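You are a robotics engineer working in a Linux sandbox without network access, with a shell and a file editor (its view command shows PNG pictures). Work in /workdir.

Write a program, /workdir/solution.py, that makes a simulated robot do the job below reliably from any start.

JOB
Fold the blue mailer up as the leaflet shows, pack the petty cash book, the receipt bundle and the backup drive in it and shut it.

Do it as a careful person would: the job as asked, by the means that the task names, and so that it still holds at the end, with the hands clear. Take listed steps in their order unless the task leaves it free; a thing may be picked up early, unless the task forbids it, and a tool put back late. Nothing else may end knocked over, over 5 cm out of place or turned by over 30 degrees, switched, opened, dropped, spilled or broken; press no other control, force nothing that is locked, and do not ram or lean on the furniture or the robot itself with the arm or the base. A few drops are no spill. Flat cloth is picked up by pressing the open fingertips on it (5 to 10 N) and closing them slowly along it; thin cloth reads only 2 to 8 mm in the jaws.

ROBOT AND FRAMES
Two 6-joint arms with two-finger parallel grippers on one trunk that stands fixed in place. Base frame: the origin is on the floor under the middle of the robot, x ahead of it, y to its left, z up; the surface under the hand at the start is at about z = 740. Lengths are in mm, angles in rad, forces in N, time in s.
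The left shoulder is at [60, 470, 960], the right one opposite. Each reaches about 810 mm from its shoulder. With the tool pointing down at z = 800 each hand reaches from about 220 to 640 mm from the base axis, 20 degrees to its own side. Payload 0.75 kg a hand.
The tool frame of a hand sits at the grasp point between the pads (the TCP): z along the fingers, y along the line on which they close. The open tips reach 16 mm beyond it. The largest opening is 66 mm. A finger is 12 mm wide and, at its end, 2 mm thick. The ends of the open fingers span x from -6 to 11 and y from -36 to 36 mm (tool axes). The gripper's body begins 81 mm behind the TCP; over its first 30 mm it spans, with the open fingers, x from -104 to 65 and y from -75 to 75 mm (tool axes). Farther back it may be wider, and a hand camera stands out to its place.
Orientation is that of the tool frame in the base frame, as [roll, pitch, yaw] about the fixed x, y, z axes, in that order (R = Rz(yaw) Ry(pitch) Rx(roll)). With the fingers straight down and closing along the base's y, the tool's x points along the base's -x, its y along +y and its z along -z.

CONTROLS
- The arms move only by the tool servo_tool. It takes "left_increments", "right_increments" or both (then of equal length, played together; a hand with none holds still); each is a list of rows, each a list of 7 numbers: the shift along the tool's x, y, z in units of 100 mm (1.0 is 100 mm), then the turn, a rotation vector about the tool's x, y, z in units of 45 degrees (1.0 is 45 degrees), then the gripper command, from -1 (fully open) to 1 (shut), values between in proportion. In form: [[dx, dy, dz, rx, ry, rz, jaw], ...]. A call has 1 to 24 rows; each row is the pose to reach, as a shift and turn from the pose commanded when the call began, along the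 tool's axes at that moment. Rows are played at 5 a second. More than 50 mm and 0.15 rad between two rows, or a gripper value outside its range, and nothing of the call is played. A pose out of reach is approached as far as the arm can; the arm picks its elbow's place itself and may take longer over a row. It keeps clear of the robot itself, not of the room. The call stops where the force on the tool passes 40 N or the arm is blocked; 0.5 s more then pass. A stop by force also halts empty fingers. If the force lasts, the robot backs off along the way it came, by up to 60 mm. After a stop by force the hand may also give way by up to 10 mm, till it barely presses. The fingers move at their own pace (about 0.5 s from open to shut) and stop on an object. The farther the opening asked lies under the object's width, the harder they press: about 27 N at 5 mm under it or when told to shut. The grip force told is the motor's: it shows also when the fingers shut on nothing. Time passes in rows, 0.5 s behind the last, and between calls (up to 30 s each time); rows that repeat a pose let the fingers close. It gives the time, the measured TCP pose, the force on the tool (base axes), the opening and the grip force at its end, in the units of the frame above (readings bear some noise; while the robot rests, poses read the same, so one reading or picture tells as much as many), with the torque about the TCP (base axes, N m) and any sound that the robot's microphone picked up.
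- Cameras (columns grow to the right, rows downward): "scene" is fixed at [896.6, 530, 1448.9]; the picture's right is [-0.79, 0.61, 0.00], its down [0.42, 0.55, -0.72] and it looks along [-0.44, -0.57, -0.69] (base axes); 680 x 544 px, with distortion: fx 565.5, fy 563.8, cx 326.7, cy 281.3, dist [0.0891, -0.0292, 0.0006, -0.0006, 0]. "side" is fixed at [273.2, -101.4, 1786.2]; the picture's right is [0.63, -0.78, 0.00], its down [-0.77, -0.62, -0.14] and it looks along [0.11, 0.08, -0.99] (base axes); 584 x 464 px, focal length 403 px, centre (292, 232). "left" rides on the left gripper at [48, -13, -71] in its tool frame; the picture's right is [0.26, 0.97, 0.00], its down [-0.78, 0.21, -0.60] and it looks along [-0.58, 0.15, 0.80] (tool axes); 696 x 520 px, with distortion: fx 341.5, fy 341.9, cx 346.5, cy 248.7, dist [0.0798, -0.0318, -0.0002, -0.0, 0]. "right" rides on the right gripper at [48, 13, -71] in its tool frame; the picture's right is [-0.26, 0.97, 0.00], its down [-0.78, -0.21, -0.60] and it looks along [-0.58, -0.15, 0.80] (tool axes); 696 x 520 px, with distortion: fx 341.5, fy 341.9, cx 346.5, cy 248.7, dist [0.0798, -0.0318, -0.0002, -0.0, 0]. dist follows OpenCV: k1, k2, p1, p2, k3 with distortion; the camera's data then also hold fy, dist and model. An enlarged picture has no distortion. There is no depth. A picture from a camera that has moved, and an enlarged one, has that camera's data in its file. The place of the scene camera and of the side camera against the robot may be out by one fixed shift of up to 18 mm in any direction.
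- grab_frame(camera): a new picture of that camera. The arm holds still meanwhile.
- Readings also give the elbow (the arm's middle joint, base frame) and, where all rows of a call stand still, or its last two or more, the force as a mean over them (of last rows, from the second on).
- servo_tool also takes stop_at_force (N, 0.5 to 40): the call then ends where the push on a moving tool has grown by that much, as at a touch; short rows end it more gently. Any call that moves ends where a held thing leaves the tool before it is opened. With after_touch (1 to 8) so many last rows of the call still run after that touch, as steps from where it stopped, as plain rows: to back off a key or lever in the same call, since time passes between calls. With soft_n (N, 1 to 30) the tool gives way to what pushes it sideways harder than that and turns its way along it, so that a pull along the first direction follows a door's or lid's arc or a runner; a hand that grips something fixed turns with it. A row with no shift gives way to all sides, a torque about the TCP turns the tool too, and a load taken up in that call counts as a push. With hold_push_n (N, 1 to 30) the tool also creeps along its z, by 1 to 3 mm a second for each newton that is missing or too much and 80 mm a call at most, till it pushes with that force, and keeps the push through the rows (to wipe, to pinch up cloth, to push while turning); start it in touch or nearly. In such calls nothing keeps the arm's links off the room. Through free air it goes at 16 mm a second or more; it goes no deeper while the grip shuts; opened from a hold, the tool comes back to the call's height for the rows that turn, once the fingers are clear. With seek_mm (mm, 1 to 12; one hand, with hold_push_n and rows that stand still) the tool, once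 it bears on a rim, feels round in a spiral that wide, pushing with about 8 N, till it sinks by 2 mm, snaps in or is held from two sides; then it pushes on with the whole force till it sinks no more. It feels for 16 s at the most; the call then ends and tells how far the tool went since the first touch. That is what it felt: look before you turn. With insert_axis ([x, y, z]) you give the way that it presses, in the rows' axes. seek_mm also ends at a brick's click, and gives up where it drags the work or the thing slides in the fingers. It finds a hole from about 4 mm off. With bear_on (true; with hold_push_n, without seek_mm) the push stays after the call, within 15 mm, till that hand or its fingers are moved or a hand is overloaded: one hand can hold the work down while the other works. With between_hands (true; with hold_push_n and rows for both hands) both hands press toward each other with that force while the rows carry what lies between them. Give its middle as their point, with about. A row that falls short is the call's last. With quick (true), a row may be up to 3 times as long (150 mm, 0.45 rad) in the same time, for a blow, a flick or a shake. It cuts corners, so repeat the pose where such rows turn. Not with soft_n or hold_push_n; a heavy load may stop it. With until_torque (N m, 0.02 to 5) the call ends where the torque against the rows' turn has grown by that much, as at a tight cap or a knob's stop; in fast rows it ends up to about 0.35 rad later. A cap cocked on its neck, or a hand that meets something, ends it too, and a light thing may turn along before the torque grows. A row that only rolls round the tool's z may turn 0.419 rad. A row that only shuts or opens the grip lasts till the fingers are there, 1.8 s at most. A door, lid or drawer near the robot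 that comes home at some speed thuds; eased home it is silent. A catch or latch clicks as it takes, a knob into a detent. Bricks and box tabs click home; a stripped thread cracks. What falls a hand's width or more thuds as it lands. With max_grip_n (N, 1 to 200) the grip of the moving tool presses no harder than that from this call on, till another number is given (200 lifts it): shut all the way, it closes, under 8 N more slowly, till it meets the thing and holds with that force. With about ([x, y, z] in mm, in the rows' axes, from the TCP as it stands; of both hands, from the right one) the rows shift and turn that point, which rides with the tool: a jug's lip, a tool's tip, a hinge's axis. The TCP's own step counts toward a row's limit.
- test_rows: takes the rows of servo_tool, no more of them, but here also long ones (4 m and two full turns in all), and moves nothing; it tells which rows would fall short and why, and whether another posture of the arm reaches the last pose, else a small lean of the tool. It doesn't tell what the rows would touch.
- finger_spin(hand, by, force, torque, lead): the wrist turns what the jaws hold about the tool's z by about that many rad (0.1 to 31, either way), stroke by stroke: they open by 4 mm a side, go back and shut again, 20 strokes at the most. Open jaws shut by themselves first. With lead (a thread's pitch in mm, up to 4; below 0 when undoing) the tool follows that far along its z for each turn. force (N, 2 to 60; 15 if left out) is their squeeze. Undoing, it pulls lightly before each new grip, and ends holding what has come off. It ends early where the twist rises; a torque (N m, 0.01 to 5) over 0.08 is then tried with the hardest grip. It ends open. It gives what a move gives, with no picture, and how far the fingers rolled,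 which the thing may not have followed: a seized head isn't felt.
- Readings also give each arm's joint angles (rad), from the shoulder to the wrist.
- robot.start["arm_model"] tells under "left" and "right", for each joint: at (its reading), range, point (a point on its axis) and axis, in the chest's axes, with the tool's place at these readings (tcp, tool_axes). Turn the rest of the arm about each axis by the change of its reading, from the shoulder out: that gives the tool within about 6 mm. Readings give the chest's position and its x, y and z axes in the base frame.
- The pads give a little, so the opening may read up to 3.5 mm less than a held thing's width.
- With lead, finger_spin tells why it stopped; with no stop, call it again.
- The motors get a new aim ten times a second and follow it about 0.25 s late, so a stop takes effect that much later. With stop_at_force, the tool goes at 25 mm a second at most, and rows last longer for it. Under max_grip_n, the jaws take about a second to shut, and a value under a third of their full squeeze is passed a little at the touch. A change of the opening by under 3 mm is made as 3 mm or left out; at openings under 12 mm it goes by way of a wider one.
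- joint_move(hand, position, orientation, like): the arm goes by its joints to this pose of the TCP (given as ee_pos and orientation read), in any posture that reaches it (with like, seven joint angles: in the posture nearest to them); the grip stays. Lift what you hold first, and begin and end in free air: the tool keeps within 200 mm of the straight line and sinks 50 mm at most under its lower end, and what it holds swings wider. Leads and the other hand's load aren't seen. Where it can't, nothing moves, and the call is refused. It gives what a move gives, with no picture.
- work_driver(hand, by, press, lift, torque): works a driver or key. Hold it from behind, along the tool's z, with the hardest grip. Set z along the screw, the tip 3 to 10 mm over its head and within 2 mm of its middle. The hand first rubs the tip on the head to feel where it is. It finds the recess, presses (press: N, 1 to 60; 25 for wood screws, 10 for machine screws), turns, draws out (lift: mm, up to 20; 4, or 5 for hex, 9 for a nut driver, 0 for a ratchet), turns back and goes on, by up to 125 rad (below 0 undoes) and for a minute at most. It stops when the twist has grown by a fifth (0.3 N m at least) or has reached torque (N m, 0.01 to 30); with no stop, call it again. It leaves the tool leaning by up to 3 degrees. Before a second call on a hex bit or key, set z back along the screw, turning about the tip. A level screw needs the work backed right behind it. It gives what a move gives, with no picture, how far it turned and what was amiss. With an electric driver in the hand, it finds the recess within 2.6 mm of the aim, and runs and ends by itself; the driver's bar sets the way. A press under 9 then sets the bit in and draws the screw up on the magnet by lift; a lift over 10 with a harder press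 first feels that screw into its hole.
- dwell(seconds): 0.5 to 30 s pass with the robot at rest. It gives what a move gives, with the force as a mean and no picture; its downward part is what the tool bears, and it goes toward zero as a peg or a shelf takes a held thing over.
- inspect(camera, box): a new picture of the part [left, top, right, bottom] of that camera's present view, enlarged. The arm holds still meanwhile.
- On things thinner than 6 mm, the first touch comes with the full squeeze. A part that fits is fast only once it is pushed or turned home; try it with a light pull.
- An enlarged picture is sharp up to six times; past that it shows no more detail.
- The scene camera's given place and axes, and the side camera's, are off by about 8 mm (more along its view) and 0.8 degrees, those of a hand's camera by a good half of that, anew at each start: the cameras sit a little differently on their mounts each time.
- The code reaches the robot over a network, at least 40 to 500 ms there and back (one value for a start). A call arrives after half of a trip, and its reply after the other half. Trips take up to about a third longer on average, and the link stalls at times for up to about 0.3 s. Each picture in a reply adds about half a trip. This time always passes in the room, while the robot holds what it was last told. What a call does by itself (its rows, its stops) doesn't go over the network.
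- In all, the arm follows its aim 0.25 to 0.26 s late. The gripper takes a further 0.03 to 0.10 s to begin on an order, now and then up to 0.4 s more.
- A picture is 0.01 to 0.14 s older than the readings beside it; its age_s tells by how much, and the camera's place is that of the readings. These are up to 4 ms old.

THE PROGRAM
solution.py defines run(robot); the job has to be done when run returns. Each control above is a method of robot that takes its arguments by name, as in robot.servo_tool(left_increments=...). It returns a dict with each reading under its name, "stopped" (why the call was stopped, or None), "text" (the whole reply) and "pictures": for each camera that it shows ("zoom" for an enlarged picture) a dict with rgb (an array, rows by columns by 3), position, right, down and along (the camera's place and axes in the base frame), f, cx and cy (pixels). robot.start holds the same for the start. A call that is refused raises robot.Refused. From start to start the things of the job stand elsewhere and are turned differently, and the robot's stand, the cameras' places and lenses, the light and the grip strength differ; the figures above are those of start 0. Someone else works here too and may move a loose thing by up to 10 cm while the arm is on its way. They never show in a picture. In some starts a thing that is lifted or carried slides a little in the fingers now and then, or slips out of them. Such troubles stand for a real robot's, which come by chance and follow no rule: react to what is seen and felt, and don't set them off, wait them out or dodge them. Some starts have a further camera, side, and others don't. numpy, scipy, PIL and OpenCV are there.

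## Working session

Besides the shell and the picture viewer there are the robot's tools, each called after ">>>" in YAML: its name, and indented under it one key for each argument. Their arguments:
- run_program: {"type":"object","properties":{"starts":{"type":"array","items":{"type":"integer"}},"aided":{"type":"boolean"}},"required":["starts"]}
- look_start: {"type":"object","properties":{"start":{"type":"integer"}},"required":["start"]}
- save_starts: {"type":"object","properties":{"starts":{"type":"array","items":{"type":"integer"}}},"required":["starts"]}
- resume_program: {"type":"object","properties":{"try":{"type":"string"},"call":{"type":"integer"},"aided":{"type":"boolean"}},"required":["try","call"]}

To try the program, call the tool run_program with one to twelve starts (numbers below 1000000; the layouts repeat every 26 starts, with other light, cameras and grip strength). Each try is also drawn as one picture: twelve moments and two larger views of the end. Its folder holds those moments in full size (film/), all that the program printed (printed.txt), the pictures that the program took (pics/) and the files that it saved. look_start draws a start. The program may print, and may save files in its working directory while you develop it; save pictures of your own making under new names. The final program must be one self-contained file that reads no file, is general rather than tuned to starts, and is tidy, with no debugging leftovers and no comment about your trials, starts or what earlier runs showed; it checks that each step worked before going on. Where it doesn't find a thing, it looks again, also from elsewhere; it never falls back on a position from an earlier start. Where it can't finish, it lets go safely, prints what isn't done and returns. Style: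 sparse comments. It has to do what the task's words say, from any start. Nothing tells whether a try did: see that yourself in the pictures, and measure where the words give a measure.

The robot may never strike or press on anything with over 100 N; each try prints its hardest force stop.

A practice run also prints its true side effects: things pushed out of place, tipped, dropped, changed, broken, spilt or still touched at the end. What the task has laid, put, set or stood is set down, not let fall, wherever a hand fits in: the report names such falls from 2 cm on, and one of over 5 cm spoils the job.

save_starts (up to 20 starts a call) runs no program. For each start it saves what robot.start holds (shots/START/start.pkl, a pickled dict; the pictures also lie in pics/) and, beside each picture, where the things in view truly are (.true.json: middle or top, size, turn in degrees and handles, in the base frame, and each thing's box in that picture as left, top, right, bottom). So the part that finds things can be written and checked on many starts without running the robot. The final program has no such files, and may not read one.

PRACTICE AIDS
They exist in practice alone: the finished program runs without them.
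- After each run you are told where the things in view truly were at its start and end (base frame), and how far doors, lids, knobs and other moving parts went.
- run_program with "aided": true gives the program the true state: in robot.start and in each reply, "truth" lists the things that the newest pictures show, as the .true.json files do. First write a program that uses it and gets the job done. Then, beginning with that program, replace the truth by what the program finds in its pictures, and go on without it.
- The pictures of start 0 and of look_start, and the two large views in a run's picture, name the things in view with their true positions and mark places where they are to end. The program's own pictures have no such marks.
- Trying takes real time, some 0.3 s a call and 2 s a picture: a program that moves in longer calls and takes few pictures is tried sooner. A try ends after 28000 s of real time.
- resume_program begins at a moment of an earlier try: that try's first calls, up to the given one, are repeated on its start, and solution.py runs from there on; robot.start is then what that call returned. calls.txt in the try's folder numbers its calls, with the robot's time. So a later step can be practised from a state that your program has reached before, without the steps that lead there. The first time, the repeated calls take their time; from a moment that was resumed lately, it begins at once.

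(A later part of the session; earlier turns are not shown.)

```bash
cd /workdir; cat src/a_core.py src/b_box.py src/c_view.py
```

```text
"""Folds a roll-end mailer with two arms, packs three things into it and shuts it."""
import cv2
import numpy as np
from scipy.optimize import least_squares
from scipy.spatial.transform import Rotation

HANDS = ('left', 'right')
SIDE = {'left': 1, 'right': -1}
HAND = {1: 'left', -1: 'right'}
X, Y, Z = np.eye(3)


class Failed(Exception):
    pass


def vec(*a):
    return np.array(a, float)


def unit(v):
    return np.asarray(v, float) / np.linalg.norm(v)


def cosd(a):
    return np.cos(np.radians(a))


def sind(a):
    return np.sin(np.radians(a))


def wrap(a, period=360.0):
    return (a + period / 2) % period - period / 2


def rot(w):
    return cv2.Rodrigues(np.asarray(w, float))[0]


def turn(axis, degrees):
    return rot(np.asarray(axis, float) * np.radians(degrees))


def rotvec(R):
    return Rotation.from_matrix(R).as_rotvec()


def frame(R=None, p=(0, 0, 0)):
    T = np.eye(4)
    if R is not None:
        T[:3, :3] = R
    T[:3, 3] = p
    return T


def inv(T):
    return frame(T[:3, :3].T, -T[:3, :3].T @ T[:3, 3])


def apply(T, P):
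    return np.asarray(P, float) @ T[:3, :3].T + T[:3, 3]


def nudge(x):
    """Small rigid motion from a shift in mm and a rotation vector in degrees."""
    return frame(rot(np.radians(x[3:6])), x[:3])


def blend(A, B, t):
    return frame(A[:3, :3] @ rot(t * rotvec(A[:3, :3].T @ B[:3, :3])), A[:3, 3] + t * (B[:3, 3] - A[:3, 3]))


# ---------------------------------------------------------------- arm kinematics

UPPER, FORE, WRIST = np.hypot(59.55, 300), 300.0, 199.8
BEND = np.arctan2(59.55, 300)
FLANGE = np.array([[0, 0, 1.0], [0, 1, 0], [-1, 0, 0]])
Q_LOW = vec(-3.054, -1.815, 0.035, -3.054, -1.832, -3.054)
Q_HIGH = vec(3.054, 1.221, 3.106, 3.054, 2.199, 3.054)


def joint_signs(s):
    return vec(-s, 1, 1, -s, 1, -s)


def links(s, q):
    """Frames of the six joints and of the tool, for joint angles in right-handed signs."""
    T = frame(rot(Z * q[0]), (60, 470 * s, 960))
    out = [T]
    for axis, angle, shift in ((Y, q[1], (0, 0, 0)), (Y, q[2] - np.pi / 2, (59.55, 0, 300)), (X, q[3], (200, 0, 0)),
                               (Y, q[4], (100, 0, 0)), (X, q[5], (0, 0, 0))):
        T = T @ frame(rot(axis * angle), shift)
        out.append(T)
    return out + [T @ frame(FLANGE, (WRIST, 0, 0))]


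def solve_arm(s, T, near=None):
    """Joint angles for a tool pose (nearest to `near`), or None where the arm is too short."""
    w = T[:3, 3] - WRIST * T[:3, 2] - vec(60, 470 * s, 960)
    r, d = np.hypot(w[0], w[1]), np.linalg.norm(w)
    if d > UPPER + FORE - 1 or d < 80:
        return None
    shoulder = np.pi / 2 - np.arctan2(w[2], r) - np.arccos((UPPER ** 2 + d * d - FORE ** 2) / (2 * UPPER * d)) - BEND
    elbow = np.pi - np.arccos((UPPER ** 2 + FORE ** 2 - d * d) / (2 * UPPER * FORE)) + BEND
    waist = np.arctan2(w[1], w[0])
    M = (rot(Z * waist) @ rot(Y * (shoulder + elbow - np.pi / 2))).T @ T[:3, :3] @ FLANGE.T
    options = []
    for k in (1, -1):
        options.append(vec(waist, shoulder, elbow, np.arctan2(k * M[1, 0], -k * M[2, 0]),
                           k * np.arccos(np.clip(M[0, 0], -1, 1)), np.arctan2(k * M[0, 1], k * M[0, 2])))
    if near is None:
        return options[0]
    for q in options:
        q[3::2] = near[3::2] + wrap(q[3::2] - near[3::2], 2 * np.pi)
    return min(options, key=lambda q: np.abs(q - near).sum())


def in_range(q, margin=0.03):
    return q is not None and bool(np.all(q > Q_LOW + margin) and np.all(q < Q_HIGH - margin))


def attitude(heading, tilt, spin):
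    """Tool axes: turned by `spin` about the vertical, then the fingers swung by `tilt` from down toward `heading`."""
    return turn(vec(sind(heading), -cosd(heading), 0), tilt) @ turn(Z, spin) @ np.diag([-1.0, 1, -1])


def jacobian(s, q, point=None):
    """How the tool moves (mm at `point`, rad) with each joint."""
    F = links(s, q)
    point = F[-1][:3, 3] if point is None else point
    axes = [T[:3, k] for T, k in zip(F, (2, 1, 1, 0, 1, 0))]
    return np.array([np.r_[np.cross(a, point - T[:3, 3]), a] for a, T in zip(axes, F)]).T


# ---------------------------------------------------------------- the mailer

TABLE, CARD = 740.0, 2.8
HALF_U, HALF_V, HEIGHT, LID = 66.5, 108.3, 68.8, 130.2


def arc(centre, radius, a0, a1, n=5):
    return [(centre[0] + radius * cosd(a), centre[1] + radius * sind(a)) for a in np.linspace(a0, a1, n)]


def mirrored(half):
    return half + [(u, -v) for u, v in half[::-1] if v]


def build_panels():
    """name: (parent, point on the crease, crease axis, outline) on the flat blank; u runs to the lid, v to the left."""
    panels = {
        'floor': (None, None, None, mirrored([(66.5, 108.3), (-66.5, 108.3)])),
        'front': ('floor', (-66.5, 0), Y, mirrored([(-66.5, 105.3), (-135.2, 105.3)] + arc((-135.2, 0), 10.5, 90, 0))),
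        'back': ('floor', (66.5, 0), -Y, mirrored([(135.3, 105.3), (66.5, 105.3)])),
        'lid': ('back', (135.3, 0), -Y, mirrored([(265.5, 97.3), (135.3, 97.3)])),
        'tuck': ('lid', (265.5, 0), -Y, mirrored(arc((307.5, 73), 19.5, 0, 90) + [(265.5, 92.5)])),
    }
    ear = [(133.5, 105.3), (130.8, 143), (118, 167.5), (73, 167.5), (70, 164.5), (70, 105.3)]
    wing = [(258.5, 97.3), (236, 157.5), (192.5, 157.5), (177.3, 148.5), (163.7, 138.8), (150.5, 126.5), (141.3, 112.5),
            (138, 97.3)]
    for s, k in ((1, 'L'), (-1, 'R')):
        for name, parent, crease, outline in (
                ('earB', 'back', 105, ear), ('earF', 'front', 105, [(-u, v) for u, v in ear]), ('wing', 'lid', 97, wing),
                ('outer', 'floor', 108.3, [(67.7, 108.3), (67.7, 177.5), (-67.7, 177.5), (-67.7, 108.3)]),
                ('top', 'outer' + k, 177.3, [(63.6, 177.5), (63.6, 184.2), (-63.6, 184.2), (-63.6, 177.5)]),
                ('inner', 'top' + k, 184.2, [(63.6, 184.2), (60.7, 251.5), (-60.7, 251.5), (-63.6, 184.2)])):
            panels[name + k] = (parent, (0, s * crease), s * X, [(u, s * v) for u, v in outline])
    for name, (parent, point, axis, outline) in panels.items():
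        outline = np.array(outline, float)
        if cv2.contourArea(outline.astype(np.float32), True) < 0:
            outline = outline[::-1]
        panels[name] = (parent, None if point is None else vec(*point, 0), axis, outline)
    return panels


PANELS = build_panels()
CREASES = [name for name in PANELS if name != 'floor']


def panel_frames(pose, angles):
    """Where each panel's flat coordinates lie in the base frame; z = 0 is the middle of the card."""
    out = {'floor': pose}
    for name in CREASES:
        parent, point, axis, _ = PANELS[name]
        R = turn(axis, angles.get(name, 0.0))
        out[name] = out[parent] @ frame(R, point - R @ point)
    return out


def on_table(x, y, yaw):
    return frame(turn(Z, yaw), (x, y, TABLE + CARD / 2))


def inside(outline, P):
    a, b = outline, np.roll(outline, -1, 0)
    u, v = P[:, :1], P[:, 1:2]
    spans = (a[:, 1] > v) != (b[:, 1] > v)
    cross = a[:, 0] + (v - a[:, 1]) * (b[:, 0] - a[:, 0]) / np.where(b[:, 1] == a[:, 1], 1, b[:, 1] - a[:, 1])
    return (spans & (u < cross)).sum(1) % 2 == 1


def rim_samples(outline, step):
    """Points along an outline, with their outward normals."""
    points, normals = [], []
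    for a, b in zip(outline, np.roll(outline, -1, 0)):
        length = np.linalg.norm(b - a)
        n = max(1, int(round(length / step)))
        points += [a + (b - a) * (i + 0.5) / n for i in range(n)]
        normals += [vec(b[1] - a[1], a[0] - b[0]) / length] * n
    return np.pad(points, ((0, 0), (0, 1))), np.pad(normals, ((0, 0), (0, 1)))


def on_blank(P):
    return np.any([inside(p[3], P) for p in PANELS.values()], 0)


def blank_rim():
    points, normals = map(np.vstack, zip(*[rim_samples(p[3], 5) for p in PANELS.values()]))
    free = ~on_blank(points + 2 * normals) & ~on_blank(points + 5 * normals)
    return points[free], normals[free]


RIM, RIM_NORMALS = blank_rim()


# ---------------------------------------------------------------- pictures

class View:
    """A picture with its lens; `pose` is the camera's frame (right, down, along) in the base frame."""

    def __init__(self, picture):
        self.rgb = np.asarray(picture['rgb']).astype(np.float32)
        axes = np.array([picture['right'], picture['down'], picture['along']], float).T
        self.pose = frame(Rotation.from_matrix(axes).as_matrix(), picture['position'])
        self.focal = vec(picture['f'], picture.get('fy') or picture['f'])
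        self.centre = vec(picture['cx'], picture['cy']) - 0.5
        self.dist = np.zeros(5) if picture.get('dist') is None else np.array(picture['dist'], float)
        self.size = vec(*self.rgb.shape[1::-1])
        self.blue = self.rgb[..., 2] - self.rgb[..., 0]
        self.hidden = np.zeros(self.rgb.shape[:2], np.float32)

    def project(self, P, pose=None):
        q = apply(inv(self.pose if pose is None else pose), P)
        depth = np.maximum(q[..., 2], 1e-3)
        x, y = np.clip(q[..., 0] / depth, -4, 4), np.clip(q[..., 1] / depth, -4, 4)
        k1, k2, p1, p2, k3 = self.dist
        r2 = np.minimum(x * x + y * y, 2.0)
        d = 1 + r2 * (k1 + r2 * (k2 + r2 * k3))
        return np.stack([x * d + 2 * p1 * x * y + p2 * (r2 + 2 * x * x),
                         y * d + p1 * (r2 + 2 * y * y) + 2 * p2 * x * y], -1) * self.focal + self.centre

    def rays(self, pixels):
        K = np.array([[self.focal[0], 0, self.centre[0]], [0, self.focal[1], self.centre[1]], [0, 0, 1]])
        xy = cv2.undistortPoints(np.asarray(pixels, float).reshape(-1, 1, 2), K, self.dist)[:, 0]
        return np.c_[xy, np.ones(len(xy))] @ self.pose[:3, :3].T

    def on_plane(self, pixels, z):
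        d = self.rays(pixels)
        return self.pose[:3, 3] + d * ((z - self.pose[2, 3]) / d[:, 2:])

    def shows(self, pixels, margin=2):
        return np.all((pixels > margin) & (pixels < self.size - 1 - margin), -1)


def sample(image, pixels):
    m = np.asarray(pixels, np.float32)
    m = m[:, None] if m.ndim == 2 else m
    out = cv2.remap(image, m[..., 0], m[..., 1], cv2.INTER_LINEAR, borderMode=cv2.BORDER_REPLICATE)
    return out[:, 0] if np.ndim(pixels) == 2 else out


def screen_normals(view, P, along, out):
    """Pixels of edge points, and the unit normals of the edges in the picture on the side of `out`."""
    px = view.project(P)
    t = view.project(P + along) - px
    n = np.c_[t[:, 1], -t[:, 0]] / (np.linalg.norm(t, axis=1, keepdims=True) + 1e-9)
    return px, n * np.sign(np.sum(n * (view.project(P + out) - px), 1, keepdims=True) + 1e-12)


def peaks(score, steps):
    """Place of each row's largest value, between the samples."""
    i = np.clip(score.argmax(1), 1, score.shape[1] - 2)
    rows = np.arange(len(score))
    a, b, c = score[rows, i - 1], score[rows, i], score[rows, i + 1]
    return steps[i] + np.clip(0.5 * (a - c) / np.minimum(a - 2 * b + c, -1e-6), -1, 1) * (steps[1] - steps[0]), i


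def rim_edges(view, pose, reach):
    """Finds the flat blank's rim near where `pose` puts it: rim indices, pixels found, their normals."""
    P = apply(pose, RIM + Z * CARD / 2)
    out = RIM_NORMALS @ pose[:3, :3].T
    px, n = screen_normals(view, P, np.cross(Z, out), out)
    steps = np.arange(-reach, reach + 0.1, 0.5)
    line = px[:, None] + n[:, None] * steps[None, :, None]
    drop = sample(view.blue, line - n[:, None]) - sample(view.blue, line + n[:, None])
    offset, i = peaks(drop * (1 - 0.4 * np.abs(steps) / reach), steps)
    found = px + n * offset[:, None]
    near, far = sample(view.rgb, found - 3 * n), sample(view.rgb, found + 5 * n)
    good = (view.shows(found, 6) & (drop[np.arange(len(i)), i] > 14) & (np.abs(offset) < reach - 0.6)
            & (near[:, 2] > 1.35 * near[:, 0] + 10) & (near[:, 2] > 70) & (far[:, 0] > 0.5 * near[:, 2])
            & (far[:, 2] < 1.25 * far[:, 0]) & (sample(view.hidden, found) < 0.1))
    return np.flatnonzero(good), found[good], n[good]
```

```bash
cd /workdir; cat src/d_err.py src/e_rig.py
```

```text
# ---------------------------------------------------------------- the arms' shape and errors

MOUNT = {1: frame(rot(np.radians([-31.17, -23.97, 72.43])), (48.21, -12.69, -70.83)),
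         -1: frame(rot(np.radians([-25.70, -33.37, 100.79])), (48.21, 12.69, -70.83))}
TIP = vec(3.3, 0, 16.3)


def block(xs, ys, zs):
    return np.array([(x, y, z) for x in xs for y in ys for z in zs], float)


FINGER = np.vstack([block((-2, 8.5), (0, 2), (16.3,)), block((-18.5, 16), (2.5, 20), (-20,)),
                    block((-28, 27), (3.5, 22), (-44,)), block((-22, 22), (3.5, 22), (-75,))])
BODY = [block((-22, 28), (-75, 75), (-97, -76)), block((-104, -55), (-23, 23), (-135, -88)),
        block((-55, -20), (-15, 15), (-130, -98)), block((42, 65), (-23, 23), (-92, -70)),
        block((-30, 30), (-30, 30), (-140, -97))]
LIMBS = [(1, block((-25, 75), (-30, 30), (0, 325))), (2, block((-25, 205), (-28, 28), (-25, 25))),
         (3, block((0, 120), (-35, 35), (-25, 25))), (4, block((-20, 70), (-32, 32), (-22, 58)))]


def arm_hulls(s, q, width):
    """Convex pieces that cover an arm: the two fingers, the gripper's body, the links."""
    F = links(s, q)
    fingers = [(FINGER + Y * width / 2) * vec(1, k, 1) for k in (1, -1)]
    return [apply(F[-1], P) for P in fingers + BODY] + [apply(F[i], P) for i, P in LIMBS]


def hide(view, hulls, margin):
    mask = np.zeros(view.hidden.shape, np.uint8)
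    for P in hulls:
        P = np.linspace(P[:, None], P[None], 7).reshape(-1, 3)
        P = P[apply(inv(view.pose), P)[:, 2] > 8]
        if len(P) > 2:
            cv2.fillConvexPoly(mask, cv2.convexHull(view.project(P).astype(np.int32)), 1)
    view.hidden = cv2.dilate(mask, np.ones((2 * margin + 1,) * 2, np.uint8)).astype(np.float32)


def camera_pose(s, q, error):
    """True pose of a hand's camera; `error` holds six joint offsets (degrees) and the mount's nudge."""
    return links(s, q + np.radians(error[:6]))[-1] @ MOUNT[s] @ nudge(error[6:])


def colour_masks(rgb):
    red, blue = rgb[..., 0], rgb[..., 2]
    return (blue > 1.3 * red + 6) & (blue > 65) & (rgb[..., 1] > red), (blue < 1.2 * red) & (red > 80)


def search_blank(views):
    """Rough x, y and yaw of the flat blank, by laying its shape over what the pictures show of the table."""
    cell = 4.0
    xs, ys = np.arange(-150, 950, cell), np.arange(-700, 700, cell)
    grid = np.stack([*np.meshgrid(xs, ys, indexing='ij'), np.full((len(xs), len(ys)), TABLE + CARD)], -1)
    votes = np.zeros(grid.shape[:2], np.float32)
    for view in views:
        px = view.project(grid)
        blue, bare = colour_masks(sample(view.rgb, px))
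        votes += (blue * 1.0 - bare) * view.shows(px) * (sample(view.hidden, px) < 0.5) * (grid[..., 0] > 195)
    span = np.arange(-88, 89) * cell
    local = np.stack(np.meshgrid(span, span, indexing='ij'), -1).reshape(-1, 2)
    shape = on_blank(local).reshape(len(span), -1).astype(np.float32)
    best = (-np.inf,)
    for yaw in range(-90, 91, 2):
        turned = cv2.warpAffine(shape, cv2.getRotationMatrix2D((88, 88), yaw, 1), shape.shape)
        score = cv2.matchTemplate(votes, turned, cv2.TM_CCORR)
        i, j = np.unravel_index(score.argmax(), score.shape)
        best = max(best, (score[i, j] / shape.sum(), xs[i + 88], ys[j + 88], yaw))
    return vec(*best[1:]) if best[0] > 0.3 else None


def sight_blank(view, pose, rough):
    """The camera's pose in the blank's frame with the square root of its information, or None."""
    if rough:
        blue, bare = (cv2.GaussianBlur(m * (1 - view.hidden), (0, 0), 3) for m in colour_masks(view.rgb))
        within, beyond = apply(pose, RIM - 6 * RIM_NORMALS), apply(pose, RIM + 6 * RIM_NORMALS)

        def match(T):
            a, b = view.project(within, T), view.project(beyond, T)
            return np.sum(sample(blue, a) * sample(bare, b) * view.shows(a) * view.shows(b))
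        swings = np.arange(-rough, rough + 0.1)
        view.pose = max((view.pose @ nudge(vec(0, 0, 0, a, b, c)) for a in swings for b in swings for c in swings[::2]),
                        key=match)
    for reach in (14, 10, 6, 3, 3):
        index, found, normals = rim_edges(view, pose, reach)
        if len(index) < 50:
            return None
        P, start = apply(pose, RIM[index] + Z * CARD / 2), view.pose
        fit = least_squares(lambda x: np.r_[np.sum((view.project(P, start @ nudge(x)) - found) * normals, 1), 0.02 * x],
                            np.zeros(6), loss='cauchy', f_scale=max(0.5, reach / 5))
        view.pose = start @ nudge(fit.x)
    if np.percentile(np.abs(fit.fun[:-6]), 75) > 0.7:
        return None
    spread = np.linalg.inv(fit.jac.T @ fit.jac) * 0.8 ** 2 + np.diag(vec(0.6, 0.6, 0.6, 0.12, 0.12, 0.12) ** 2)
    return inv(pose) @ view.pose, np.linalg.cholesky(np.linalg.inv(spread)).T


def adjust(sightings, place):
    """Fits the blank's place and both arms' errors to the hand cameras' sightings of the blank."""
    usual = np.tile(vec(1, 1, 1, 2.5, 2.5, 2.5, 5, 5, 5, 0.5, 0.5, 0.5), 2)

    def misfits(x):
        out = []
        for s, q, seen, weight in sightings:
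            D = inv(on_table(*x[:3]) @ seen) @ camera_pose(s, q, x[3:15] if s == 1 else x[15:])
            out.append(weight @ np.r_[D[:3, 3], np.degrees(rotvec(D[:3, :3]))])
        return np.r_[np.ravel(out), x[3:] / usual, (x[:3] - place) / 30]
    x = least_squares(misfits, np.r_[place, np.zeros(24)], loss='soft_l1', f_scale=2.0).x
    return x[:3], {'left': x[3:15], 'right': x[15:]}, np.linalg.norm(misfits(x)[:-27].reshape(-1, 6), axis=1)


# ---------------------------------------------------------------- moving

OPEN, SHUT = -1.0, 1.0
STIFFNESS = vec(170, 330, 230, 65, 100, 10) * 1000


def slack(s, q):
    """How far each joint sags under its command, and how far friction holds it back (rad)."""
    reach = np.linalg.norm(apply(links(s, q)[-1], (0, 0, -130))[:2] - (60, 470 * s)) / 100 - 4
    return (np.radians([0, 1.2 + 0.32 * reach, 0.27, 0, 0.05, 0]),
            np.radians([0.15, 1.05 + 0.12 * reach, 0.4, 0.15, 0.22, 0.16]))


def jaw_for(width):
    return float(np.clip(1 - width / 33, -1, 1))


class Rig:
    """The two arms. Poses are true tool poses; joint offsets and friction are made up for on the way to the motors."""

    def __init__(self, robot):
        self.robot = robot
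        self.now = robot.start
        self.error = {h: np.zeros(12) for h in HANDS}
        self.fixed = {c: View(p).pose for c, p in robot.start['pictures'].items() if c in ('scene', 'side')}
        self.jaw = {h: OPEN for h in HANDS}
        self.aim, self.goal, self.lean, self.bias, self.load = {}, {}, {}, {}, {}
        for h in HANDS:
            self.sync(h)

    def sync(self, h):
        self.aim[h], self.goal[h] = self.reading(h), self.pose(h)
        self.lean[h], self.bias[h], self.load[h] = np.zeros(6), np.zeros(6), np.zeros(3)

    def command(self, h, q):
        sag, friction = slack(SIDE[h], q)
        q = q + self.lean[h] * friction - sag + self.bias[h] + self.load[h] @ jacobian(SIDE[h], q)[:3] / STIFFNESS
        return links(SIDE[h], q - np.radians(self.error[h][:6]))[-1]

    def jump(self, h, T):
        """Goes by the joints; afterwards the commanded pose is known exactly."""
        q = solve_arm(SIDE[h], T, self.joints(h))
        aim = self.command(h, q)
        self.now = self.robot.joint_move(hand=h, position=aim[:3, 3].tolist(),
                                         orientation=Rotation.from_matrix(aim[:3, :3]).as_euler('xyz').tolist(),
                                         like=np.insert(q * joint_signs(SIDE[h]), 2, 0).tolist())
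        self.aim[h], self.goal[h] = aim, T

    def reading(self, h):
        return frame(Rotation.from_euler('xyz', self.now[h + '_orientation']).as_matrix(), self.now[h + '_ee_pos'])

    def motors(self, h, T=None):
        q = np.delete(self.now[h + '_joint angles'], 2) * joint_signs(SIDE[h])
        exact = solve_arm(SIDE[h], self.reading(h) if T is None else T, q)
        return exact if exact is not None and np.abs(exact - q).max() < 0.02 else q

    def joints(self, h):
        return self.motors(h) + np.radians(self.error[h][:6])

    def pose(self, h):
        return links(SIDE[h], self.joints(h))[-1]

    def force(self, h):
        return np.array(self.now[h + '_force'], float)

    def width(self, h):
        return self.now[h + '_gripper_width']

    def send(self, paths, **options):
        """Plays motor poses, {hand: [(pose, jaw), ...]}; gives the reason if the robot stopped early."""
        n = max(map(len, paths.values()))
        for i in range(0, n, 24):
            rows = {}
            for h, path in paths.items():
                steps = [(inv(self.aim[h]) @ T, jaw) for T, jaw in path[i:i + 24]]
                rows[h + '_increments'] = [[*(D[:3, 3] / 100).tolist(), *(rotvec(D[:3, :3]) / (np.pi / 4)).tolist(), jaw]
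                                           for D, jaw in steps]
                self.aim[h], self.jaw[h] = path[i:i + 24][-1]
            self.now = self.robot.servo_tool(**rows, **options)
            short = [h for h in paths if h + ' hand out of reach' in self.now['text']]
            for h in HANDS if self.now['stopped'] else short:
                self.sync(h)
            if self.now['stopped'] or short:
                print('STOP', self.now['text'].split('\n')[-1][:150])
                return self.now['stopped'] or self.now['text'].split('out of reach')[1].split('\n')[0]
        return None

    def plan(self, paths, step):
        """Joint angles and jaw values, row by row, along straight pieces through the given poses."""
        state = {h: (self.goal[h], self.jaw[h], self.joints(h)) for h in paths}
        rows = {h: [] for h in paths}
        for i in range(max(map(len, paths.values()))):
            ends, count = {}, 1
            for h, path in paths.items():
                point = path[min(i, len(path) - 1)]
                ends[h] = point if isinstance(point, tuple) else (point, state[h][1])
                D = inv(state[h][0]) @ ends[h][0]
                count = max(count, np.linalg.norm(apply(D, TIP) - TIP) / step,
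                            np.linalg.norm(rotvec(D[:3, :3])) / min(0.1, step / 120))
            count = int(np.ceil(count))
            for h, (T, jaw) in ends.items():
                A, before, q = state[h]
                for t in np.arange(1, count + 1) / count:
                    q = solve_arm(SIDE[h], blend(A, T, t), q)
                    if q is None or not in_range(q - np.radians(self.error[h][:6]), 0.015):
                        raise Failed(f'the {h} arm cannot reach {np.round(blend(A, T, t)[:3, 3])} {q}')
                    rows[h].append((q, float(before + t * (jaw - before))))
                state[h] = (T, jaw, q)
        return rows

    def drive(self, rows, **options):
        """Plays planned rows, with each motor led by its friction in the way it is to turn."""
        paths = {}
        for h, path in rows.items():
            at, paths[h] = solve_arm(SIDE[h], self.goal[h], self.joints(h)), []
            for q, jaw in path:
                self.lean[h] = np.clip(self.lean[h] + (q - at) / 0.002, -1, 1)
                self.bias[h] = self.bias[h] * np.exp(-np.abs(q - at).max() / 0.3)
                paths[h].append((self.command(h, q), jaw))
                at = q
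            self.goal[h] = links(SIDE[h], at)[-1]
        return self.send(self.spread(paths), **options)

    def spread(self, paths):
        """Puts rows in between wherever a step is longer than the robot takes."""
        out, before = {h: [] for h in paths}, dict(self.aim)
        for row in zip(*paths.values()):
            steps = [inv(before[h]) @ T for h, (T, _) in zip(paths, row)]
            n = 1 + int(max(max(np.linalg.norm(D[:3, 3]) / 49, np.linalg.norm(rotvec(D[:3, :3])) / 0.145) for D in steps))
            for h, (T, jaw) in zip(paths, row):
                out[h] += [(blend(before[h], T, (i + 1) / n), jaw) for i in range(n)]
                before[h] = T
        return out

    def move(self, paths, step=30.0, **options):
        """Straight pieces through poses, {hand: [pose or (pose, jaw), ...]}; the hands keep in step."""
        return self.drive(self.plan(paths, step), **options)

    def go(self, h, *path, **options):
        return self.move({h: list(path)}, **options)

    def miss(self, h):
        return apply(self.pose(h), TIP) - apply(self.goal[h], TIP)

    def settle(self, *hands, within=1.0, tries=4):
        """Creeps up on the goal joint by joint: a joint that fell short is asked for that much more."""
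        for _ in range(tries):
            paths = {}
            for h in hands:
                if np.linalg.norm(self.miss(h)) > within:
                    s, q = SIDE[h], self.joints(h)
                    goal = solve_arm(s, self.goal[h], q)
                    lag = goal - q
                    far = np.abs(lag) * np.linalg.norm(jacobian(s, q)[:3], axis=0) > 0.4 * within
                    self.bias[h] = np.clip(self.bias[h] + far * lag * np.where(lag * self.lean[h] > 0, 1, 0.5), -0.012, 0.012)
                    self.lean[h] = np.where(far, np.sign(lag), self.lean[h])
                    paths[h] = [(self.command(h, goal), self.jaw[h])]
            if not paths or self.send(self.spread(paths)):
                break

    def press(self, loads, rows=3):
        """Changes, over some rows, the force that each hand is to bear on its work where it stands."""
        paths = {}
        for h, load in loads.items():
            q, paths[h] = solve_arm(SIDE[h], self.goal[h], self.joints(h)), []
            for self.load[h] in np.linspace(self.load[h], load, rows + 1)[1:]:
                paths[h].append((self.command(h, q), self.jaw[h]))
        return self.send(self.spread(paths))

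    def relax(self, h, lift=0.3):
        """Takes the load off a hand that presses down, too little for the joints' friction to let it rise."""
        q = self.joints(h)
        rise = np.linalg.lstsq(jacobian(SIDE[h], q), vec(0, 0, 1, 0, 0, 0), rcond=1e-6)[0]
        self.goal[h], self.bias[h], self.load[h] = self.pose(h), np.zeros(6), np.zeros(3)
        self.lean[h] = lift * np.clip(rise / 0.001, -1, 1)
        self.send(self.spread({h: [(self.command(h, q), self.jaw[h])]}))

    def view(self, camera, picture):
        view = View(picture)
        if camera in HANDS:
            view.motors = self.motors(camera, view.pose @ inv(MOUNT[SIDE[camera]]))
            view.pose = camera_pose(SIDE[camera], view.motors, self.error[camera])
        else:
            view.pose = self.fixed[camera]
        hulls = []
        for h in HANDS:
            hulls += arm_hulls(SIDE[h], self.joints(h), self.width(h))[:2 if h == camera else None]
        hide(view, hulls, 6 if camera in HANDS else 2)
        return view

    def look(self, camera):
        return self.view(camera, self.robot.grab_frame(camera=camera)['pictures'][camera])
```

```bash
cd /workdir; cat src/g_cal.py x_common.py devtail.py
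```

```text
# ---------------------------------------------------------------- getting to know the arms

def hand_pose(s, point, heading, tilt, spin):
    """Tool pose with the fingertips' middle at `point`; given for the left hand, mirrored for the right (s = -1)."""
    R = attitude(s * heading, tilt, s * spin)
    return frame(R, vec(1, s, 1) * point - R @ TIP)


def rest_pose(s):
    return hand_pose(s, (340, 390, 980), -90, 10, -60)


# fingertip place (y from the blank's middle), heading, tilt, spin
SURVEY = [((330, 230, 960), -90, 10, -50), ((300, 130, 930), -90, 0, -10), ((290, 40, 860), -70, 25, 10),
          ((330, -30, 850), -90, 35, 55), ((400, 40, 900), -90, 30, -60), ((470, 60, 900), -80, 20, -150),
          ((480, 190, 880), -130, 15, -170), ((400, 260, 840), -90, 15, -110), ((300, 270, 830), -90, 35, -70),
          ((310, 200, 850), 0, 15, -20)]


def calibrate(rig):
    """Looks at the flat blank from many postures to learn the arms' and cameras' errors; gives the blank's place."""
    views = [rig.view(c, p) for c, p in rig.robot.start['pictures'].items()]
    rig.move({h: [rest_pose(SIDE[h])] for h in HANDS})
    place = search_blank(views + [rig.look(c) for c in rig.fixed])
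    if place is None:
        raise Failed('the blank was not found')
    sightings = []
    for h in HANDS:
        s = SIDE[h]
        for i, (point, *angles) in enumerate(SURVEY):
            try:
                rig.go(h, hand_pose(s, point + Y * s * np.clip(place[1], -60, 60), *angles))
            except Failed as e:
                print(e)
                continue
            view = rig.look(h)
            seen = sight_blank(view, on_table(*place), 8 if i < 3 else 2)
            if seen:
                sightings.append((s, view.motors, *seen))
                place, rig.error, misfit = adjust(sightings, place)
            print(h, i, bool(seen), rig.miss(h), misfit[-1].round(1))
        rig.go(h, rest_pose(s))
    for c in rig.fixed:
        view = rig.look(c)
        if sight_blank(view, on_table(*place), 3):
            rig.fixed[c] = view.pose
    return place
class W:
    def __init__(s,place): s.T=frame(turn(Z,place[2]),(place[0],place[1],TABLE))
    def at(w,s,p,heading,tilt,spin,finger=0):
        T=w.T@hand_pose(s,np.array(p,float),heading,tilt,spin)
        return T@frame(None,(0,-s*finger,0))
def zoom(robot,rig,cam,p,half):
    v=View(robot.first[cam]) if hasattr(robot,'__dict__') and 'first' in robot.__dict__ else None
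    T=rig.fixed[cam]; pc=pickle.load(open(f'/workdir/shots/{START}/start.pkl','rb'))['pictures'][cam]; v=View(pc); v.pose=T
    c=v.project(np.array(p,float)); r=half*v.focal[0]/apply(inv(v.pose),p)[2]
    robot.inspect(camera=cam,box=[int(max(0,c[0]-r*1.25)),int(max(0,c[1]-r)),int(min(v.size[0],c[0]+r*1.25)),int(min(v.size[1],c[1]+r))])
def rep(rig,h,tag):
    q=rig.motors(h); qc=solve_arm(SIDE[h],rig.aim[h],q); J=jacobian(SIDE[h],q)
    tau=J.T@np.r_[rig.force(h)/1000,rig.now[h+'_moment']]
    print(tag,'tip',apply(rig.pose(h),TIP),'dq',np.degrees(q-qc)[:5].round(2).tolist(),'tau',tau[:5].round(1).tolist(),'F',rig.force(h).round().astype(int))
def txt(rig): print('   ',[l for l in rig.now['text'].split('\n') if not l.startswith(('left_','right_','chest','left joints','right joints','time'))])
def tipof(rig,h,f=0): return apply(rig.pose(h),TIP+Y*f*(rig.width(h)/2+1))
def down_axis(rig,h): return (rig.aim[h][:3,:3].T@-Z).tolist()
GAUGE=vec(-3.8,-3.5,-0.2)
def wtrue(robot):
    b=robot.truth['blue mailer']; return W(vec(b['centre'][0],b['centre'][1],b['yaw']+90)+GAUGE)
def local(rig,h,w,f=0): return apply(inv(w.T),apply(rig.pose(h),TIP+Y*SIDE[h]*f*rig.width(h)/2))*vec(1,SIDE[h],1)
def hold(robot,rig,h,w,p,att,depth=8):
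    s=SIDE[h]; H=lambda z: w.at(s,(*p,z),*att)
    rig.go(h,(H(90),SHUT),H(14)); rig.settle(h,within=2,tries=2); rig.go(h,H(3-depth),step=3)
def edge_lift(robot,rig,h,w,hinge,n,L,end,att,f,shrink=3,grip=3,out=6):
    s=SIDE[h]; hinge=vec(*hinge,0); n=vec(*n,0)
    P=lambda r,z: w.at(s,hinge+n*r+Z*z,*att,33*f)
    rig.go(h,(P(L+out,50),OPEN),P(L+out,10)); rig.settle(h,tries=3)
    rig.go(h,P(L+out,-2),step=2); z0=local(rig,h,w,f)[2]; robot.tell(f'down {local(rig,h,w,f)}',rig,h)
    rig.go(h,P(L+out,z0-1),step=2)
    rig.go(h,(P(L+out,z0-1),SHUT),max_grip_n=grip); robot.tell(f'shut {local(rig,h,w,f)}',rig,h)
    rs=lambda a: L-shrink*a/end
    rig.go(h,P(L+out-1,z0+4),*[P(rs(a)*cosd(a)+out-1,z0+3+rs(a)*sind(a)) for a in np.linspace(0,end,7)[1:]],step=3)
    robot.tell(f'lifted {local(rig,h,w,f)}',rig,h)
    rig.go(h,(rig.goal[h],OPEN),max_grip_n=200); rig.go(h,rig.goal[h]); robot.tell('free',rig,h)
def hold(robot,rig,h,w,p,att,F=14,high=90):
    s=SIDE[h]; H=lambda z: w.at(s,(*p,z),*att)
    rig.go(h,(H(high),SHUT),H(14)); rig.go(h,H(1),step=3); rig.press({h:-F*Z})
def unhold(rig,h,up=40):
    rig.relax(h); rig.go(h,frame(None,Z*10)@rig.goal[h],frame(None,Z*up)@rig.goal[h],step=10)
def edge_lift(robot,rig,h,w,hinge,n,L,end,att,f,shrink=3,grip=3,out=6):
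    s=SIDE[h]; hinge=vec(*hinge,0); n=vec(*n,0)
    P=lambda r,z: w.at(s,hinge+n*r+Z*z,*att,33*f)
    rig.go(h,(P(L+out,50),OPEN),P(L+out,10)); rig.settle(h,tries=3)
    rig.go(h,P(L+out,-2),step=2); z0=local(rig,h,w,f)[2]; robot.tell(f'down {local(rig,h,w,f)}',rig,h)
    rig.relax(h,0.1)
    rig.send({h:[(rig.aim[h],SHUT)]},max_grip_n=grip); robot.tell(f'shut {local(rig,h,w,f)}',rig,h)
    rs=lambda a: L-shrink*a/end
    rig.go(h,P(L+out-1,z0+4),*[P(rs(a)*cosd(a)+out-1,z0+3+rs(a)*sind(a)) for a in np.linspace(0,end,7)[1:]],step=3)
    robot.tell(f'lifted {local(rig,h,w,f)}',rig,h)
def pl(robot):
    b=robot.truth['blue mailer']; return vec(b['centre'][0],b['centre'][1],b['yaw']+90)+GAUGE
def drag(robot,rig,a,b,uv,F=8,att=(-75,14,-75)):
    a,b=vec(*a),vec(*b)
    H=lambda p,z:{h:W(p).at(SIDE[h],(*uv,z),*att) for h in HANDS}
    rig.move({h:[(H(a,110)[h],SHUT),H(a,14)[h]] for h in HANDS})
    rig.move({h:[H(a,1)[h]] for h in HANDS},step=3); rig.press({h:-F*Z for h in HANDS}); robot.tell('pressed',rig,*HANDS)
    rig.move({h:[H(a+(b-a)*t,1)[h] for t in (.25,.5,.75,1)] for h in HANDS},step=6); robot.tell(f'dragged {b}',rig,*HANDS)
    for h in HANDS: rig.relax(h)
    rig.move({h:[frame(None,Z*10)@rig.goal[h],frame(None,Z*110)@rig.goal[h]] for h in HANDS},step=15); robot.tell('up',rig,*HANDS)
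def K(s): return 'L' if s>0 else 'R'
def PF(w,ang): return panel_frames(w.T@frame(None,Z*(CARD/2+0.7)),ang)
def clampat(F,point,along,ydir):
    """tool with tips' middle at flat point, fingers along in-plane dir, tool y = ydir*normal"""
    z=unit(vec(*along,0)); y=Z*ydir; R=np.c_[np.cross(y,z),y,z]
    return F@frame(R,vec(*point,0)-R@TIP)
def lean(s,w,tip,finger,tu,tv,spin):
    d=vec(np.tan(np.radians(tu)),-np.tan(np.radians(tv)))
    return w.at(s,tip,np.degrees(np.arctan2(d[1],d[0])),np.degrees(np.arctan(np.linalg.norm(d))),spin,finger)
def shift(T,d): return frame(None,d)@T
def about(T,p,axis,deg):
    R=turn(axis,deg); return frame(R,p-R@p)@T
def pry(robot,rig,h,T,edge,out,L,end,follow,dwell=3):
    """T: open tool whose outer finger stands on the table 6 mm outside `edge` (base frame point)"""
    rig.go(h,(shift(T,Z*45),OPEN),shift(T,Z*9)); rig.settle(h,tries=2)
    rig.go(h,shift(T,-Z*3),step=3); z0=rig.pose(h)[2,3]-T[2,3]; robot.tell(f'down {z0:.1f}',rig,h)
    rig.relax(h,0.1)
    rig.send({h:[(rig.aim[h],SHUT)]},max_grip_n=2); robot.tell('shut',rig,h)
    rig.go(h,shift(T,Z*(z0-2)),step=2); rig.press({h:-6*Z},rows=1); rig.load[h]=np.zeros(3)
    T0=shift(T,Z*z0); ax=np.cross(out,Z)
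    G=lambda a: shift(about(T0,edge,ax,follow*a),out*L*(cosd(a)-1)+Z*L*sind(a))
    rig.go(h,*[G(a) for a in np.linspace(0,end*0.6,4)[1:]],step=4); robot.tell('half',rig,h)
    rig.go(h,*[G(a) for a in np.linspace(end*0.6,end,3)[1:]],step=4); robot.tell('lifted',rig,h)
    rig.now=robot.dwell(seconds=dwell); robot.tell('held',rig,h)
    rig.send({h:[(rig.aim[h],OPEN)]},max_grip_n=200); robot.tell('open',rig,h)
    return z0
def ang(robot,n,default=0):
    for k,v in robot.NAMES.items():
        if v==n and k in robot.truth: return robot.truth[k].get('now',default)
    return default
def wait(robot,rig,t): rig.now=robot.dwell(seconds=t)
def pry(robot,rig,h,T,edge,out,L,end,follow,dwell=2.5,w2=36,bias=2,shrink=3):
    rig.go(h,(shift(T,Z*45),OPEN),shift(T,Z*9)); rig.settle(h,tries=2)
    rig.go(h,shift(T,-Z*3),step=3); z0=rig.pose(h)[2,3]-T[2,3]; robot.tell(f'down {z0:.1f}',rig,h)
    rig.relax(h,0.1)
    rig.send({h:[(rig.aim[h],jaw_for(48))]}); robot.tell('shut',rig,h)
    T0=shift(T,Z*z0); rig.goal[h]=shift(rig.goal[h],Z*0); T0=rig.goal[h]
    rig.press({h:-9*Z},rows=2)
    rig.send({h:[(rig.aim[h],jaw_for(w2))]}); robot.tell('tight',rig,h)
    rig.load[h]=np.zeros(3); ax=np.cross(out,Z)
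    def G(a):
        r=L-bias-shrink*a/end
        return shift(about(T0,edge,ax,follow*a),out*(r*cosd(a)-L)+Z*r*sind(a))
    rig.go(h,*[G(a) for a in np.linspace(0,end*0.5,4)],step=4); robot.tell('half',rig,h)
    rig.go(h,*[G(a) for a in np.linspace(end*0.5,end,3)[1:]],step=4); robot.tell('lifted',rig,h)
    rig.now=robot.dwell(seconds=dwell); robot.tell('held',rig,h)
    rig.send({h:[(rig.aim[h],OPEN)]}); robot.tell('open',rig,h)
    return z0


import pickle
class Spy:
    def __init__(s,robot):
        s.r=robot; s.start=robot.start; s.Refused=robot.Refused; s.log=[]; s.truth={}; s.tag=''
        s.note('start',{},robot.start)
    def note(s,name,k,r):
        for t in r.get('truth') or []: s.truth[t['name'].replace('blue mailer ','')]=t
        d={a:b for a,b in r.items() if a!='pictures'}
        P={c:{a:(b if a!='rgb' else cv2.imencode('.png',np.ascontiguousarray(b))[1]) for a,b in p.items()} for c,p in r.get('pictures',{}).items()}
        s.log.append((name,k,d,P,s.tag))
    def __getattr__(s,name):
        def f(**k):
            r=getattr(s.r,name)(**k); s.note(name,k,r); return r
        return f
    def mark(s,name,rig,**extra):
        """checkpoint for resume_program"""
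        d={k:v for k,v in rig.__dict__.items() if k not in('robot','now')}
        n=len(s.log)-1+s.base
        pickle.dump((n,d,extra,s.truth),open(f'ck_{name}.pkl','wb')); print('MARK',name,'call',n)
    base=0
    NAMES={'front wall':'front','back wall':'back','lid':'lid','tuck flap':'tuck',**{f'{a} {b}':c+a[0].upper() for a in('left','right') for b,c in(('back ear','earB'),('front ear','earF'),('lid wing','wing'),('outer wall','outer'),('wall top','top'),('inner wall','inner'))}}
    def angles(s):
        return {s.NAMES[t['name'][12:]]:t['now'] for t in s.log[-1][2].get('truth',[]) if 'now' in t}
    def tell(s,tag,rig=None,*hands):
        b=s.truth.get('blue mailer',{})
        o=f"{tag} box{b.get('centre')} {b.get('yaw',0)+90} t{b.get('tilt')} "+' '.join(f'{k}={v:.0f}' for k,v in sorted(s.angles().items()) if abs(v)>0.9)
        for h in hands: o+=f" |{h[0]} miss{rig.miss(h)} F{rig.force(h).round().astype(int)} w{rig.width(h):.0f}"
        print(o)
    def restore(s,path):
        n,d,extra,tr=pickle.load(open('/workdir/runs/'+path,'rb')); s.base=n; s.truth={**tr,**s.truth}
        rig=Rig.__new__(Rig); rig.__dict__.update(d); rig.robot=s; rig.now=s.start if 'left_ee_pos' in s.start else s.dwell(seconds=0.5)
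        if 'lean' not in d: rig.lean={h:np.zeros(6) for h in HANDS}; rig.bias={h:np.zeros(6) for h in HANDS}
        if 'load' not in d: rig.load={h:np.zeros(3) for h in HANDS}
        return rig,extra
    def save(s): pickle.dump(s.log,open('log.pkl','wb'))
np.set_printoptions(suppress=True,linewidth=200,precision=1)
def run(robot):
    spy=Spy(robot)
    try: experiment(spy)
    except Exception:
        import traceback; print(traceback.format_exc()[-900:])
    finally: spy.save()
```

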